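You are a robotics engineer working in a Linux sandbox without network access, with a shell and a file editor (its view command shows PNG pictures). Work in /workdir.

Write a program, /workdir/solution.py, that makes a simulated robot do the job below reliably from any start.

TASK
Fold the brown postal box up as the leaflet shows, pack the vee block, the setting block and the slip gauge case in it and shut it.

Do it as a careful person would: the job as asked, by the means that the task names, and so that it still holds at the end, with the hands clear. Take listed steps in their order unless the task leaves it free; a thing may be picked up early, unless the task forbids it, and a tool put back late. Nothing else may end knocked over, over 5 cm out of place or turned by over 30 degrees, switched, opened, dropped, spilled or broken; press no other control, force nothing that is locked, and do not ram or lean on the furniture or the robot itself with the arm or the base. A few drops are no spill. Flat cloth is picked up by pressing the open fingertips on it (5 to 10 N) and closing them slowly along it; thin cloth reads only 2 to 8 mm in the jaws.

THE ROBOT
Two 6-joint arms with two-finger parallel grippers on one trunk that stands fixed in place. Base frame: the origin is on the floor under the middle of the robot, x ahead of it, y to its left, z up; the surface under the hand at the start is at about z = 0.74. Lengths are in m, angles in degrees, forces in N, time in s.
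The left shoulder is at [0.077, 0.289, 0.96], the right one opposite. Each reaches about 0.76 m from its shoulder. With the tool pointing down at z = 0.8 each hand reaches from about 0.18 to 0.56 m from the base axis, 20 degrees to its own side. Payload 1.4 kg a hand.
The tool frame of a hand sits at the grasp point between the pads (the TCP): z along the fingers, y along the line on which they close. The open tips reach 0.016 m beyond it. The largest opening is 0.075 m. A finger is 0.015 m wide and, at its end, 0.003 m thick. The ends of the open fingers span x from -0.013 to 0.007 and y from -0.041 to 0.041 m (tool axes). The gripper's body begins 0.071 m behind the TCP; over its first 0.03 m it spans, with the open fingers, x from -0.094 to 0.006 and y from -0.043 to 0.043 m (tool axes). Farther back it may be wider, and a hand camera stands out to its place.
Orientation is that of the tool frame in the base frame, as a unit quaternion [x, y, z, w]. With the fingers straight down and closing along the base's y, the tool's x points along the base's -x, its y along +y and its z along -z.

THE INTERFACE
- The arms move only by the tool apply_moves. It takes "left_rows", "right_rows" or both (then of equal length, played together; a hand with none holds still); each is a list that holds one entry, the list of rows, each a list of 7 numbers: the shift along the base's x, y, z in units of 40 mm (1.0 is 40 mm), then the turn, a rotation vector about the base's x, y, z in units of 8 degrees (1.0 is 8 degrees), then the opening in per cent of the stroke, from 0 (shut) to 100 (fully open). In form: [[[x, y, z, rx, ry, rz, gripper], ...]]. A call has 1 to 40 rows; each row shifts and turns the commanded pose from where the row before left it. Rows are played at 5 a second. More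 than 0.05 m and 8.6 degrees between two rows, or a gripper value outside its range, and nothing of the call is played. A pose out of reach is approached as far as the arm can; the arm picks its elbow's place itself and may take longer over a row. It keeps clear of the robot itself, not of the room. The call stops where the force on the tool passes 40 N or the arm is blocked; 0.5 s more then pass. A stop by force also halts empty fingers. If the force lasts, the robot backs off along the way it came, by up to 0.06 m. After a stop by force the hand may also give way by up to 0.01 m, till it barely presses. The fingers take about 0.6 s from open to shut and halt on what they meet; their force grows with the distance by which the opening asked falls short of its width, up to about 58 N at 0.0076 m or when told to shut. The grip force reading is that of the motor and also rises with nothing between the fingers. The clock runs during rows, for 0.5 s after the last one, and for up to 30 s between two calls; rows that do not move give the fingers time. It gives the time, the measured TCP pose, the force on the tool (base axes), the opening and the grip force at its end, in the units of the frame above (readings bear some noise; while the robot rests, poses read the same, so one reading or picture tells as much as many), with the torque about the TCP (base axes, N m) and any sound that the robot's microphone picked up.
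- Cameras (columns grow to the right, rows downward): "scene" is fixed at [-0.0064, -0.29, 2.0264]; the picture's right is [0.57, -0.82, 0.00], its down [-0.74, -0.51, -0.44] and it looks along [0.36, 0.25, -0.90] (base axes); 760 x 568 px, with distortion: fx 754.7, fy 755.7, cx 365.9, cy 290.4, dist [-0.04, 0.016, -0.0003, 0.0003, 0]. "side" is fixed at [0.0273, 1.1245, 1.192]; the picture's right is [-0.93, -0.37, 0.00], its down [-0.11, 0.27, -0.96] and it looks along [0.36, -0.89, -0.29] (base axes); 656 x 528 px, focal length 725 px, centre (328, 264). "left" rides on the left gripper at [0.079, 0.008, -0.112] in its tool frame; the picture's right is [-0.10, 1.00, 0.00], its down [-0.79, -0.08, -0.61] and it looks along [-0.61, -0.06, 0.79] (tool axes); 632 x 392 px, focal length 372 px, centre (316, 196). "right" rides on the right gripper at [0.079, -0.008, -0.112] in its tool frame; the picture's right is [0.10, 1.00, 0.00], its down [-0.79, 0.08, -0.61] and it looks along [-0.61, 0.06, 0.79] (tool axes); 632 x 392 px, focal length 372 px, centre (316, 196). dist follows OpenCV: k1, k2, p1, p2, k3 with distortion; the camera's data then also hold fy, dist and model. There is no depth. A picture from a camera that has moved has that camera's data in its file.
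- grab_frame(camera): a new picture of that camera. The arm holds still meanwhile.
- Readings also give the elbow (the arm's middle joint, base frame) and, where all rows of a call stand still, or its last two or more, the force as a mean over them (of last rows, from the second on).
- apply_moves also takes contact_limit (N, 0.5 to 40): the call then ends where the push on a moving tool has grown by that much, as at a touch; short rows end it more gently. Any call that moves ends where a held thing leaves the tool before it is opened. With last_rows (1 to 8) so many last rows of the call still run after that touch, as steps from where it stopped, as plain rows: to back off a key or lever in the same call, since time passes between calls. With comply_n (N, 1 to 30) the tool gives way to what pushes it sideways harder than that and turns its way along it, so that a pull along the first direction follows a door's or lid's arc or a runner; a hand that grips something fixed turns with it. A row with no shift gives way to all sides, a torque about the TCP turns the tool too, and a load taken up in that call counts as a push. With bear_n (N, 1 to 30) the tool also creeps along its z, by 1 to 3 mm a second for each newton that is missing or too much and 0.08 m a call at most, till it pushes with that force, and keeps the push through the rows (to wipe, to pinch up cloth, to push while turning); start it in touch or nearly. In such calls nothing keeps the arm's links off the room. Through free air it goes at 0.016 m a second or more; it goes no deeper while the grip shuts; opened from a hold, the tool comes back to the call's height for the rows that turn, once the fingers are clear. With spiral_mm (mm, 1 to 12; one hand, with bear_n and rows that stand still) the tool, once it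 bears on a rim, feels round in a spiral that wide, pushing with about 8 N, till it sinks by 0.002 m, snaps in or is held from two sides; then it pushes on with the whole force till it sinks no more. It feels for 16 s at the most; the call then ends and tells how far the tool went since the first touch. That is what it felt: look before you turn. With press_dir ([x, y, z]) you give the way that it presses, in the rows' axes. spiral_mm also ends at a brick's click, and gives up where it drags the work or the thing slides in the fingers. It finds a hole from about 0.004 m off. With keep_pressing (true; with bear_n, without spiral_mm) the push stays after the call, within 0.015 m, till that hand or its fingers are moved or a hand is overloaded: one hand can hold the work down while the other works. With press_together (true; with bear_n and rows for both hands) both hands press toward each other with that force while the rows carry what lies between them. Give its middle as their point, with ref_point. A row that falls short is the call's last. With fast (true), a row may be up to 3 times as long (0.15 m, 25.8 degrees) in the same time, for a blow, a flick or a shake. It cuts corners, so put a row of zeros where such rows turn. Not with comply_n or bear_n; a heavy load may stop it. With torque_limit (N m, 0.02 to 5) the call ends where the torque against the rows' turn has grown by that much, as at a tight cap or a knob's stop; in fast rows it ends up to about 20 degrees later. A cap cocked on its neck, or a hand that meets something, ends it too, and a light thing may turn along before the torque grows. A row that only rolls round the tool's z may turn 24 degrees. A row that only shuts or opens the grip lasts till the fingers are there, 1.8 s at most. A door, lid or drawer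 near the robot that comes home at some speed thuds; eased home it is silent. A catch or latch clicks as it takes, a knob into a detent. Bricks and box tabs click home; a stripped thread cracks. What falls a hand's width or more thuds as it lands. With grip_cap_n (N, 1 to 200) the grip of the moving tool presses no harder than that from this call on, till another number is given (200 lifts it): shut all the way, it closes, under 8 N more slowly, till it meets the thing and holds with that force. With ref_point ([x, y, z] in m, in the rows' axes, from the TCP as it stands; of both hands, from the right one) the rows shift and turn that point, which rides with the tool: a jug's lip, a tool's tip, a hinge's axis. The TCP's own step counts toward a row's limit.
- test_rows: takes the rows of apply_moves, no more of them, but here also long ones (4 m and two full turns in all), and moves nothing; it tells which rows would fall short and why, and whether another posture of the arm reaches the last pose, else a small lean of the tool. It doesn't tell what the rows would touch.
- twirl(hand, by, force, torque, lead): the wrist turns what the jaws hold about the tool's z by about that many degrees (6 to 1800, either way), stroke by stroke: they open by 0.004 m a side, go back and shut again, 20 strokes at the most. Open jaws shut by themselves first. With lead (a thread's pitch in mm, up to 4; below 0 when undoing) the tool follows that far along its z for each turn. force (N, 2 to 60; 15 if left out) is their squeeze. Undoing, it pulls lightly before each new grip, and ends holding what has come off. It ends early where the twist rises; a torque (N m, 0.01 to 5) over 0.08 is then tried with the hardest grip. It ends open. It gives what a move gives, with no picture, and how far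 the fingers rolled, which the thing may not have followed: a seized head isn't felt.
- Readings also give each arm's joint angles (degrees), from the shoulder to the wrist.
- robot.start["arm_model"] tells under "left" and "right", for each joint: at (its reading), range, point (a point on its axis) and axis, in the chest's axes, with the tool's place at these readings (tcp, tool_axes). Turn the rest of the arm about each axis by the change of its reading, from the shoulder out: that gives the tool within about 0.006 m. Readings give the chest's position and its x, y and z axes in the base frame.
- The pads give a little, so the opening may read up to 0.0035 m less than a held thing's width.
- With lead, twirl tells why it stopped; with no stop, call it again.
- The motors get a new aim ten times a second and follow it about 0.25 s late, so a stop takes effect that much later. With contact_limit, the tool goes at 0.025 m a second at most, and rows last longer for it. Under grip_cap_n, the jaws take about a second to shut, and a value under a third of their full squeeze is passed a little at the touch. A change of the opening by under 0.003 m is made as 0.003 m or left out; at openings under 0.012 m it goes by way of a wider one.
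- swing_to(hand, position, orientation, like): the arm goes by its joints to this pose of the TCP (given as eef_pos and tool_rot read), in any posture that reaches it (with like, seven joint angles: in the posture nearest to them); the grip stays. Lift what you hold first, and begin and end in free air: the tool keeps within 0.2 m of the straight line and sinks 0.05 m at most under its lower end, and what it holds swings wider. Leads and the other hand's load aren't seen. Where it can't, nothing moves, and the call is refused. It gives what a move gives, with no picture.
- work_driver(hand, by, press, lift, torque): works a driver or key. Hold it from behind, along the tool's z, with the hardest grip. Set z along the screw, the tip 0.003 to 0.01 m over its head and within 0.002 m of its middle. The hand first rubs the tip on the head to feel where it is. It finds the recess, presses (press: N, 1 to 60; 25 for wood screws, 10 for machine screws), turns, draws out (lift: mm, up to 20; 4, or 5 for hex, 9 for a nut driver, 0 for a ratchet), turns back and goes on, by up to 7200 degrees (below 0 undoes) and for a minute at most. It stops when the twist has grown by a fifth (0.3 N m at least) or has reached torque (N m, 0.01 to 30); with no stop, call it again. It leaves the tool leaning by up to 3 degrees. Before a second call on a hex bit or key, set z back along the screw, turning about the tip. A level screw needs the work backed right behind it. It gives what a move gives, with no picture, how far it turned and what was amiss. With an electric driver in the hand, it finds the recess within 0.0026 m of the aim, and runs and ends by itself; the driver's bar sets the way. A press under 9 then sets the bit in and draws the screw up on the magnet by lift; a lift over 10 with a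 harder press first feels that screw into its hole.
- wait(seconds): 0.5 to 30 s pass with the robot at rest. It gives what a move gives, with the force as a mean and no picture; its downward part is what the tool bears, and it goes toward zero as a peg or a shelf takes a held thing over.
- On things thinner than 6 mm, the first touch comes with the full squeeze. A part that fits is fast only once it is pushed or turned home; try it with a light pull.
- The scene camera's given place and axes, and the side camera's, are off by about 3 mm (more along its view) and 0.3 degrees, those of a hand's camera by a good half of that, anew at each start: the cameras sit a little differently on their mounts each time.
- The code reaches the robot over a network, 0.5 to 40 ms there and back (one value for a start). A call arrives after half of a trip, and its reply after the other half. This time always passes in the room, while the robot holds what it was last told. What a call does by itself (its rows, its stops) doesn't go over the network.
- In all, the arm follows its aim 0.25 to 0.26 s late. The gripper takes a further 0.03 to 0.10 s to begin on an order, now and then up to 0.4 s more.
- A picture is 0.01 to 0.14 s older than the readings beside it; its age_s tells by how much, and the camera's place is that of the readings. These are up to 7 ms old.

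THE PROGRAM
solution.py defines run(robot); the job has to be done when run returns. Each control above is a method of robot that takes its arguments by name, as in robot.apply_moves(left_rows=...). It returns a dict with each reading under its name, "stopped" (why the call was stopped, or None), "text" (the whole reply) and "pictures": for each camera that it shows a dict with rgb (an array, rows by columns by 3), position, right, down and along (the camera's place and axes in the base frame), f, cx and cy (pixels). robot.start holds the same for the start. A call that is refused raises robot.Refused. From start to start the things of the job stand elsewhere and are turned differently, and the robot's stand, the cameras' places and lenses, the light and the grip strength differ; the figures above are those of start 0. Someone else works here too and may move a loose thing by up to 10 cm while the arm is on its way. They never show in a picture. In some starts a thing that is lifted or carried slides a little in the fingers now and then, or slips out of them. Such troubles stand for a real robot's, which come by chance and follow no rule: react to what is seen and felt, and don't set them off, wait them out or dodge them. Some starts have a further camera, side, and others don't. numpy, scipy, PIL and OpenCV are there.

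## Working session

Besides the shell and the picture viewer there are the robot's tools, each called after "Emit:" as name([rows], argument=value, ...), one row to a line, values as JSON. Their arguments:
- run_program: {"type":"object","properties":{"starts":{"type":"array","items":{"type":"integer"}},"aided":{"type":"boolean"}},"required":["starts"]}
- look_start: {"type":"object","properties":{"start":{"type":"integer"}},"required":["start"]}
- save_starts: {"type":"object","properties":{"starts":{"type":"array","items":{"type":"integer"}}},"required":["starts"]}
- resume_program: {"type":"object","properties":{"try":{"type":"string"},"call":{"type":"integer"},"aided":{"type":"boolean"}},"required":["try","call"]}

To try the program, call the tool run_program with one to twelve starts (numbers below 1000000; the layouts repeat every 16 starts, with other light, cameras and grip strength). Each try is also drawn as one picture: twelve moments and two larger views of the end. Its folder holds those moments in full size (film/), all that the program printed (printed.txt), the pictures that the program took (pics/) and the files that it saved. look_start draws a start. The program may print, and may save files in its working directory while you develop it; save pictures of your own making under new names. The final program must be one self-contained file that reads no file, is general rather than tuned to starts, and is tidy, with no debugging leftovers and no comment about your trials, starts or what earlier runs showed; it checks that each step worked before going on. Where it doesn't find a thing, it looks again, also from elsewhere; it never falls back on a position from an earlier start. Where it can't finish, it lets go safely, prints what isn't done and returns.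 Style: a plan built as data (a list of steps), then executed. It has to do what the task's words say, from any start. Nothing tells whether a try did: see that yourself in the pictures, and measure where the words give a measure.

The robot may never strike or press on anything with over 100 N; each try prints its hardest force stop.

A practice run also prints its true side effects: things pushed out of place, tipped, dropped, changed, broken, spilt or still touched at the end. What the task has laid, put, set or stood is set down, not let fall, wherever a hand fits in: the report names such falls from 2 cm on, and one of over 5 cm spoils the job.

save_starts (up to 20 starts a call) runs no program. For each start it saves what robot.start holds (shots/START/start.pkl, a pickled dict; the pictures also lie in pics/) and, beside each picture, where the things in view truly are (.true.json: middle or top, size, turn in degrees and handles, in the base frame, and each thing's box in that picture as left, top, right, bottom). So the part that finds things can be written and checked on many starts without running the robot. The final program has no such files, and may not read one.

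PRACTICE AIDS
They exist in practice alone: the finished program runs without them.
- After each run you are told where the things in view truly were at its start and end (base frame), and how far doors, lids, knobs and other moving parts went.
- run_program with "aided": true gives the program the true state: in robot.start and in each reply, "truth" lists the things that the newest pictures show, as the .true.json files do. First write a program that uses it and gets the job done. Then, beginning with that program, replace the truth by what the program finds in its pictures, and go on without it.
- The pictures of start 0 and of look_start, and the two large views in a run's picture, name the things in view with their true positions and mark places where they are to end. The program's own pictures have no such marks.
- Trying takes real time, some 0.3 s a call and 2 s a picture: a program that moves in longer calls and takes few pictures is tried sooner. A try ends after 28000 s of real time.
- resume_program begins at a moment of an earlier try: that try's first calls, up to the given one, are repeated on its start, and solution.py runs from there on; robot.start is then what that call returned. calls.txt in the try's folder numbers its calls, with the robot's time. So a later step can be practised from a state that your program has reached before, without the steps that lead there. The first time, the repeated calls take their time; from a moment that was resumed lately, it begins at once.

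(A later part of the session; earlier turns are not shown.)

View /workdir/runs/177_start168/film.png

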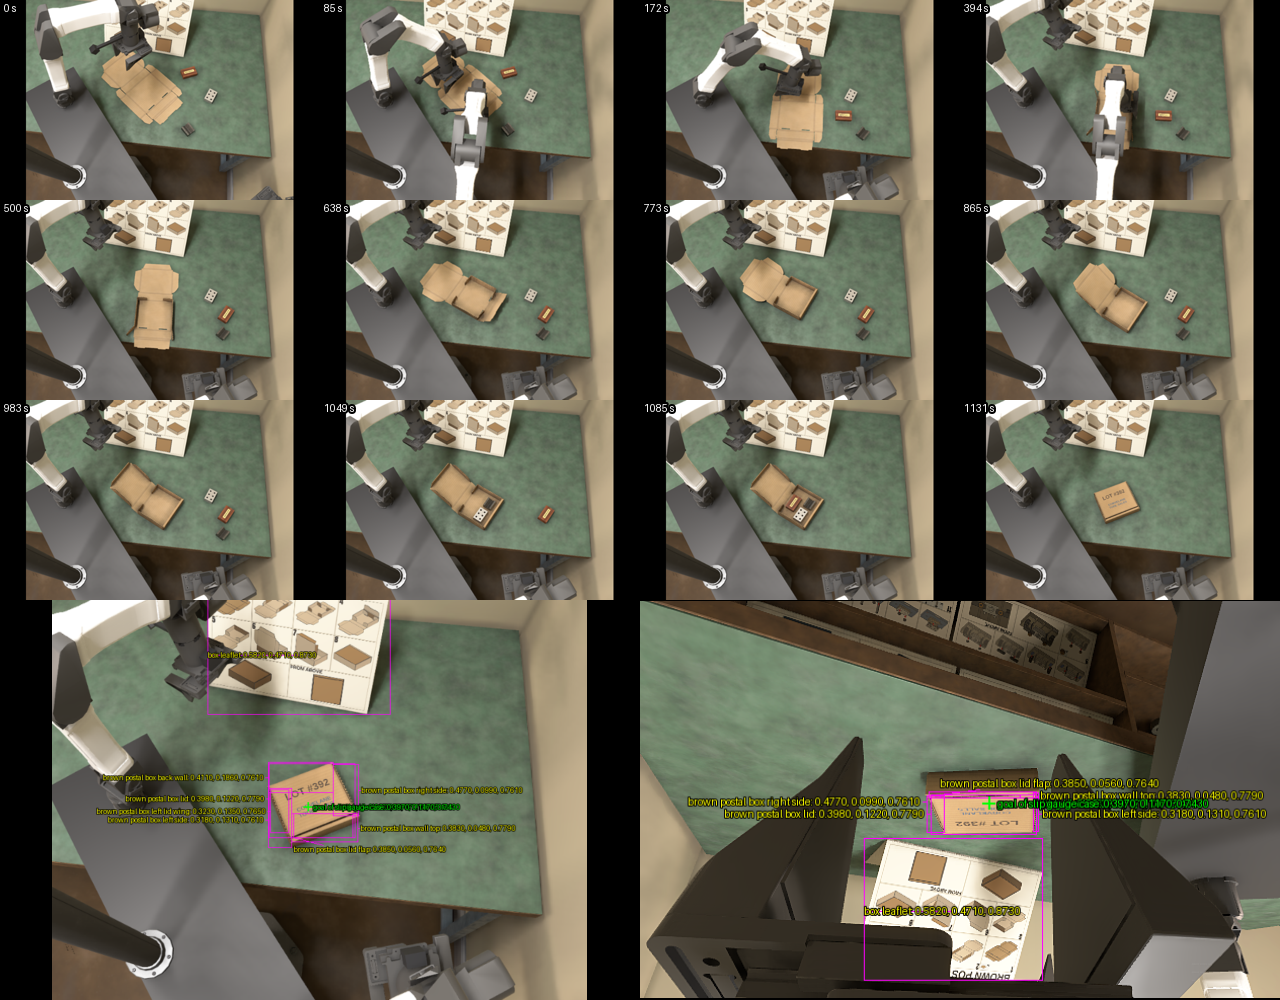

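```bash
cd /workdir && ls runs/177_start168/pics/*.png | tail -12; grep -n -i "stop" runs/177_start170/calls.txt | cut -c1-200 | head; tail -3 runs/177_start170/calls.txt | cut -c1-200; cat dev/mont.py
```

```text
runs/177_start168/pics/541_left.png
runs/177_start168/pics/542_right.png
runs/177_start168/pics/543_scene.png
runs/177_start168/pics/544_scene.png
runs/177_start168/pics/546_left.png
runs/177_start168/pics/550_scene.png
runs/177_start168/pics/551_left.png
runs/177_start168/pics/552_right.png
runs/177_start168/pics/554_left.png
runs/177_start168/pics/559_scene.png
runs/177_start168/pics/560_left.png
runs/177_start168/pics/561_right.png
568 1274.0 s grab_frame
569 1274.1 s grab_frame
570 1274.2 s grab_frame
import sys,cv2,pickle,numpy as np,glob
def load(f):
    if f.endswith('.pkl'): return pickle.load(open(f,'rb'))[0]['rgb'][...,::-1].copy()
    return cv2.imread(f)
def mont(fs,cols=3,w=None,gamma=1.0,out='/workdir/v/a.png'):
    ims=[]
    for f in fs:
        im=load(f) if isinstance(f,str) else f
        if gamma!=1: im=(255*(im/255.)**gamma).astype(np.uint8)
        ww=w or im.shape[1]; im=cv2.resize(im,(ww,int(im.shape[0]*ww/im.shape[1])),interpolation=cv2.INTER_AREA if ww<im.shape[1] else cv2.INTER_CUBIC)
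        if isinstance(f,str): cv2.putText(im,f.split('/')[-1][:-4],(4,14),0,.5,(0,255,255),1)
        ims.append(im)
    h=max(i.shape[0] for i in ims);ww=max(i.shape[1] for i in ims)
    rows=-(-len(ims)//cols); o=np.zeros((rows*h,cols*ww,3),np.uint8)
    for k,i in enumerate(ims): o[k//cols*h:k//cols*h+i.shape[0],k%cols*ww:k%cols*ww+i.shape[1]]=i
    cv2.imwrite(out,o)
if __name__=='__main__':
    mont(sys.argv[4:],int(sys.argv[1]),int(sys.argv[2]),float(sys.argv[3]))
```

```bash
cd /workdir && ls runs/177_start170/pics/*.png | tail -36 | xargs -n1 basename | tr '\n' ' '; sed -n '495,535p' runs/177_start170/calls.txt | cut -c1-60 | paste - - - ; cat runs/177_start170/printed.txt
```

```text
499_scene.png 501_right.png 506_scene.png 507_left.png 508_right.png 509_scene.png 511_right.png 529_scene.png 530_left.png 531_right.png 532_scene.png 533_scene.png 535_right.png 550_scene.png 551_left.png 552_right.png 553_scene.png 554_scene.png 556_right.png 568_scene.png 569_left.png 570_right.png 571_scene.png 572_scene.png 574_left.png 578_scene.png 579_left.png 580_right.png 582_left.png 593_scene.png 594_left.png 595_right.png 597_left.png 604_scene.png 605_left.png 606_right.png 495 1130.7 s grab_frame	496 1131.7 s grab_frame	497 1132.6 s grab_frame
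498 1136.1 s apply_moves	499 1136.1 s grab_frame	500 1137.2 s apply_moves
501 1139.0 s apply_moves	502 1139.9 s apply_moves	503 1140.8 s apply_moves
504 1143.6 s apply_moves	505 1145.2 s apply_moves	506 1146.2 s apply_moves
507 1147.1 s apply_moves	508 1149.7 s apply_moves	509 1150.6 s apply_moves
510 1153.9 s apply_moves	511 1156.3 s apply_moves	512 1159.0 s apply_moves
513 1163.0 s apply_moves	514 1163.0 s grab_frame	515 1163.1 s grab_frame
516 1163.2 s grab_frame	517 1164.3 s grab_frame	518 1164.9 s grab_frame
519 1167.8 s apply_moves	520 1167.8 s grab_frame	521 1168.7 s apply_moves
522 1171.2 s apply_moves	523 1172.2 s apply_moves	524 1173.1 s apply_moves
525 1175.9 s apply_moves	526 1177.4 s apply_moves	527 1182.0 s apply_moves
528 1185.3 s apply_moves	529 1187.7 s apply_moves	530 1190.6 s apply_moves
531 1194.8 s apply_moves	532 1194.8 s grab_frame	533 1194.8 s grab_frame
534 1194.9 s grab_frame	535 1195.9 s grab_frame	
pack the vee block: stopped in row 4 (right hand): the force on the tool passed its limit at 40 N (the readings are from after the stop); the commanded pose is now the measured one
```

View /workdir/runs/177_start170/film.png

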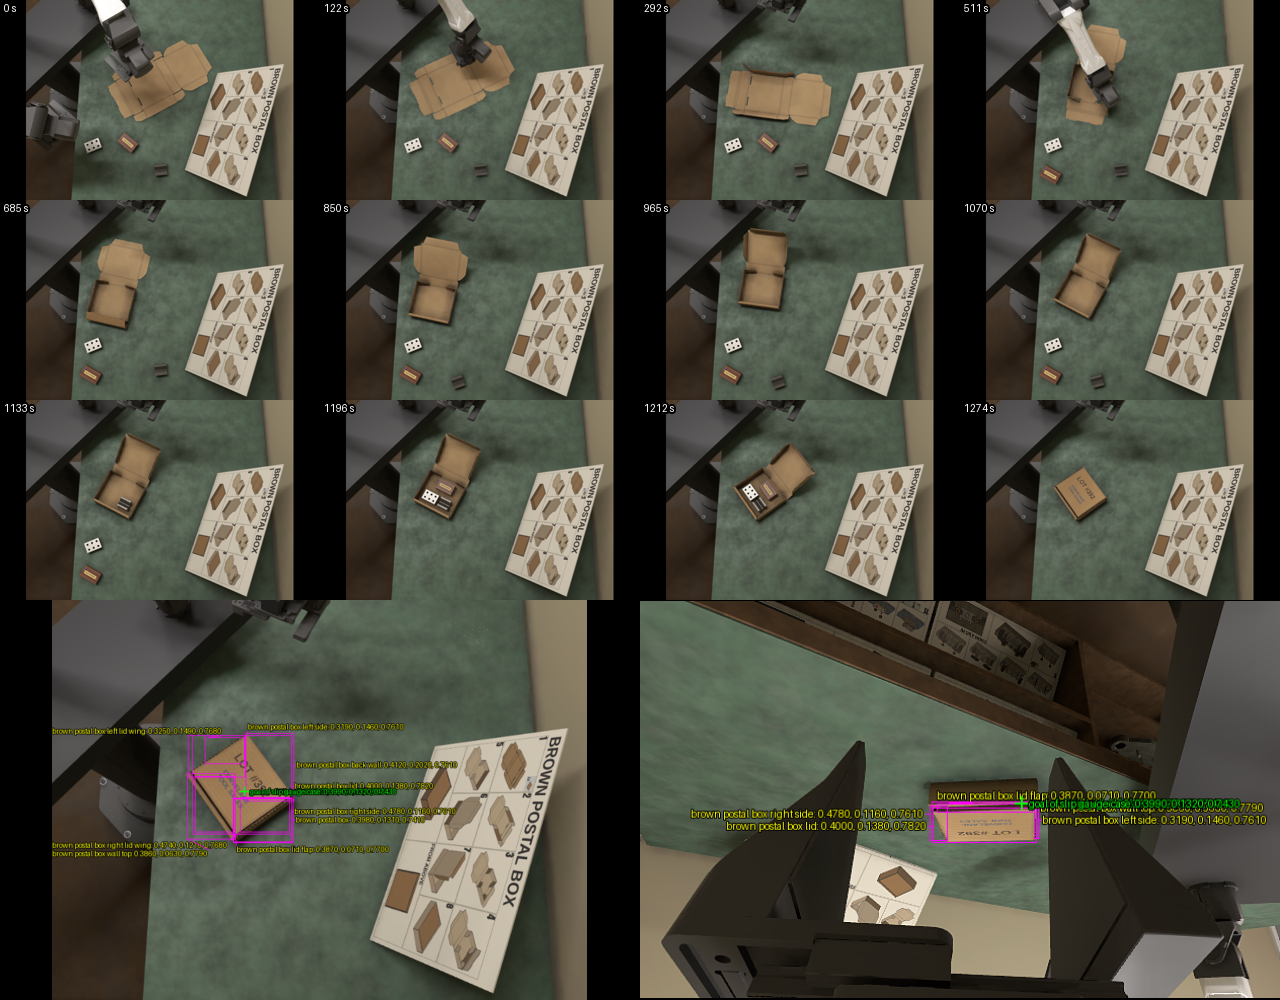

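```bash
cd /workdir && P=runs/177_start170/pics; python3 dev/mont.py 3 520 0.7 $P/{501_right,506_scene,511_right,572_scene,578_scene,582_left,593_scene,597_left,606_right}.png; sed -n '460,480p;536,570p' runs/177_start170/calls.txt | cut -c1-60 | paste - - - -
```

```text
460 1069.7 s grab_frame	461 1069.7 s grab_frame	462 1069.8 s grab_frame	463 1070.8 s grab_frame
464 1079.5 s apply_moves	465 1079.6 s grab_frame	466 1083.4 s apply_moves	467 1084.3 s apply_moves
468 1091.1 s apply_moves	469 1094.7 s apply_moves	470 1094.7 s grab_frame	471 1094.8 s grab_frame
472 1094.8 s grab_frame	473 1095.9 s grab_frame	474 1100.0 s apply_moves	475 1100.0 s grab_frame
476 1101.3 s apply_moves	477 1104.6 s apply_moves	478 1105.6 s apply_moves	479 1106.5 s apply_moves
480 1109.2 s apply_moves	536 1197.1 s grab_frame	537 1201.0 s apply_moves	538 1201.0 s grab_frame
539 1205.1 s apply_moves	540 1209.1 s apply_moves	541 1211.6 s apply_moves	542 1211.7 s grab_frame
543 1211.7 s grab_frame	544 1211.8 s grab_frame	545 1216.4 s apply_moves	546 1216.5 s grab_frame
547 1225.4 s apply_moves	548 1231.4 s apply_moves	549 1232.3 s apply_moves	550 1233.8 s apply_moves
551 1234.6 s apply_moves	552 1236.8 s apply_moves	553 1237.6 s apply_moves	554 1243.1 s apply_moves
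555 1245.7 s apply_moves	556 1246.4 s swing_to	557 1246.5 s grab_frame	558 1246.5 s grab_frame
559 1246.6 s grab_frame	560 1251.6 s apply_moves	561 1251.7 s grab_frame	562 1260.4 s apply_moves
563 1262.6 s apply_moves	564 1263.4 s apply_moves	565 1270.7 s apply_moves	566 1273.3 s apply_moves
567 1274.0 s swing_to	568 1274.0 s grab_frame	569 1274.1 s grab_frame	570 1274.2 s grab_frame
```

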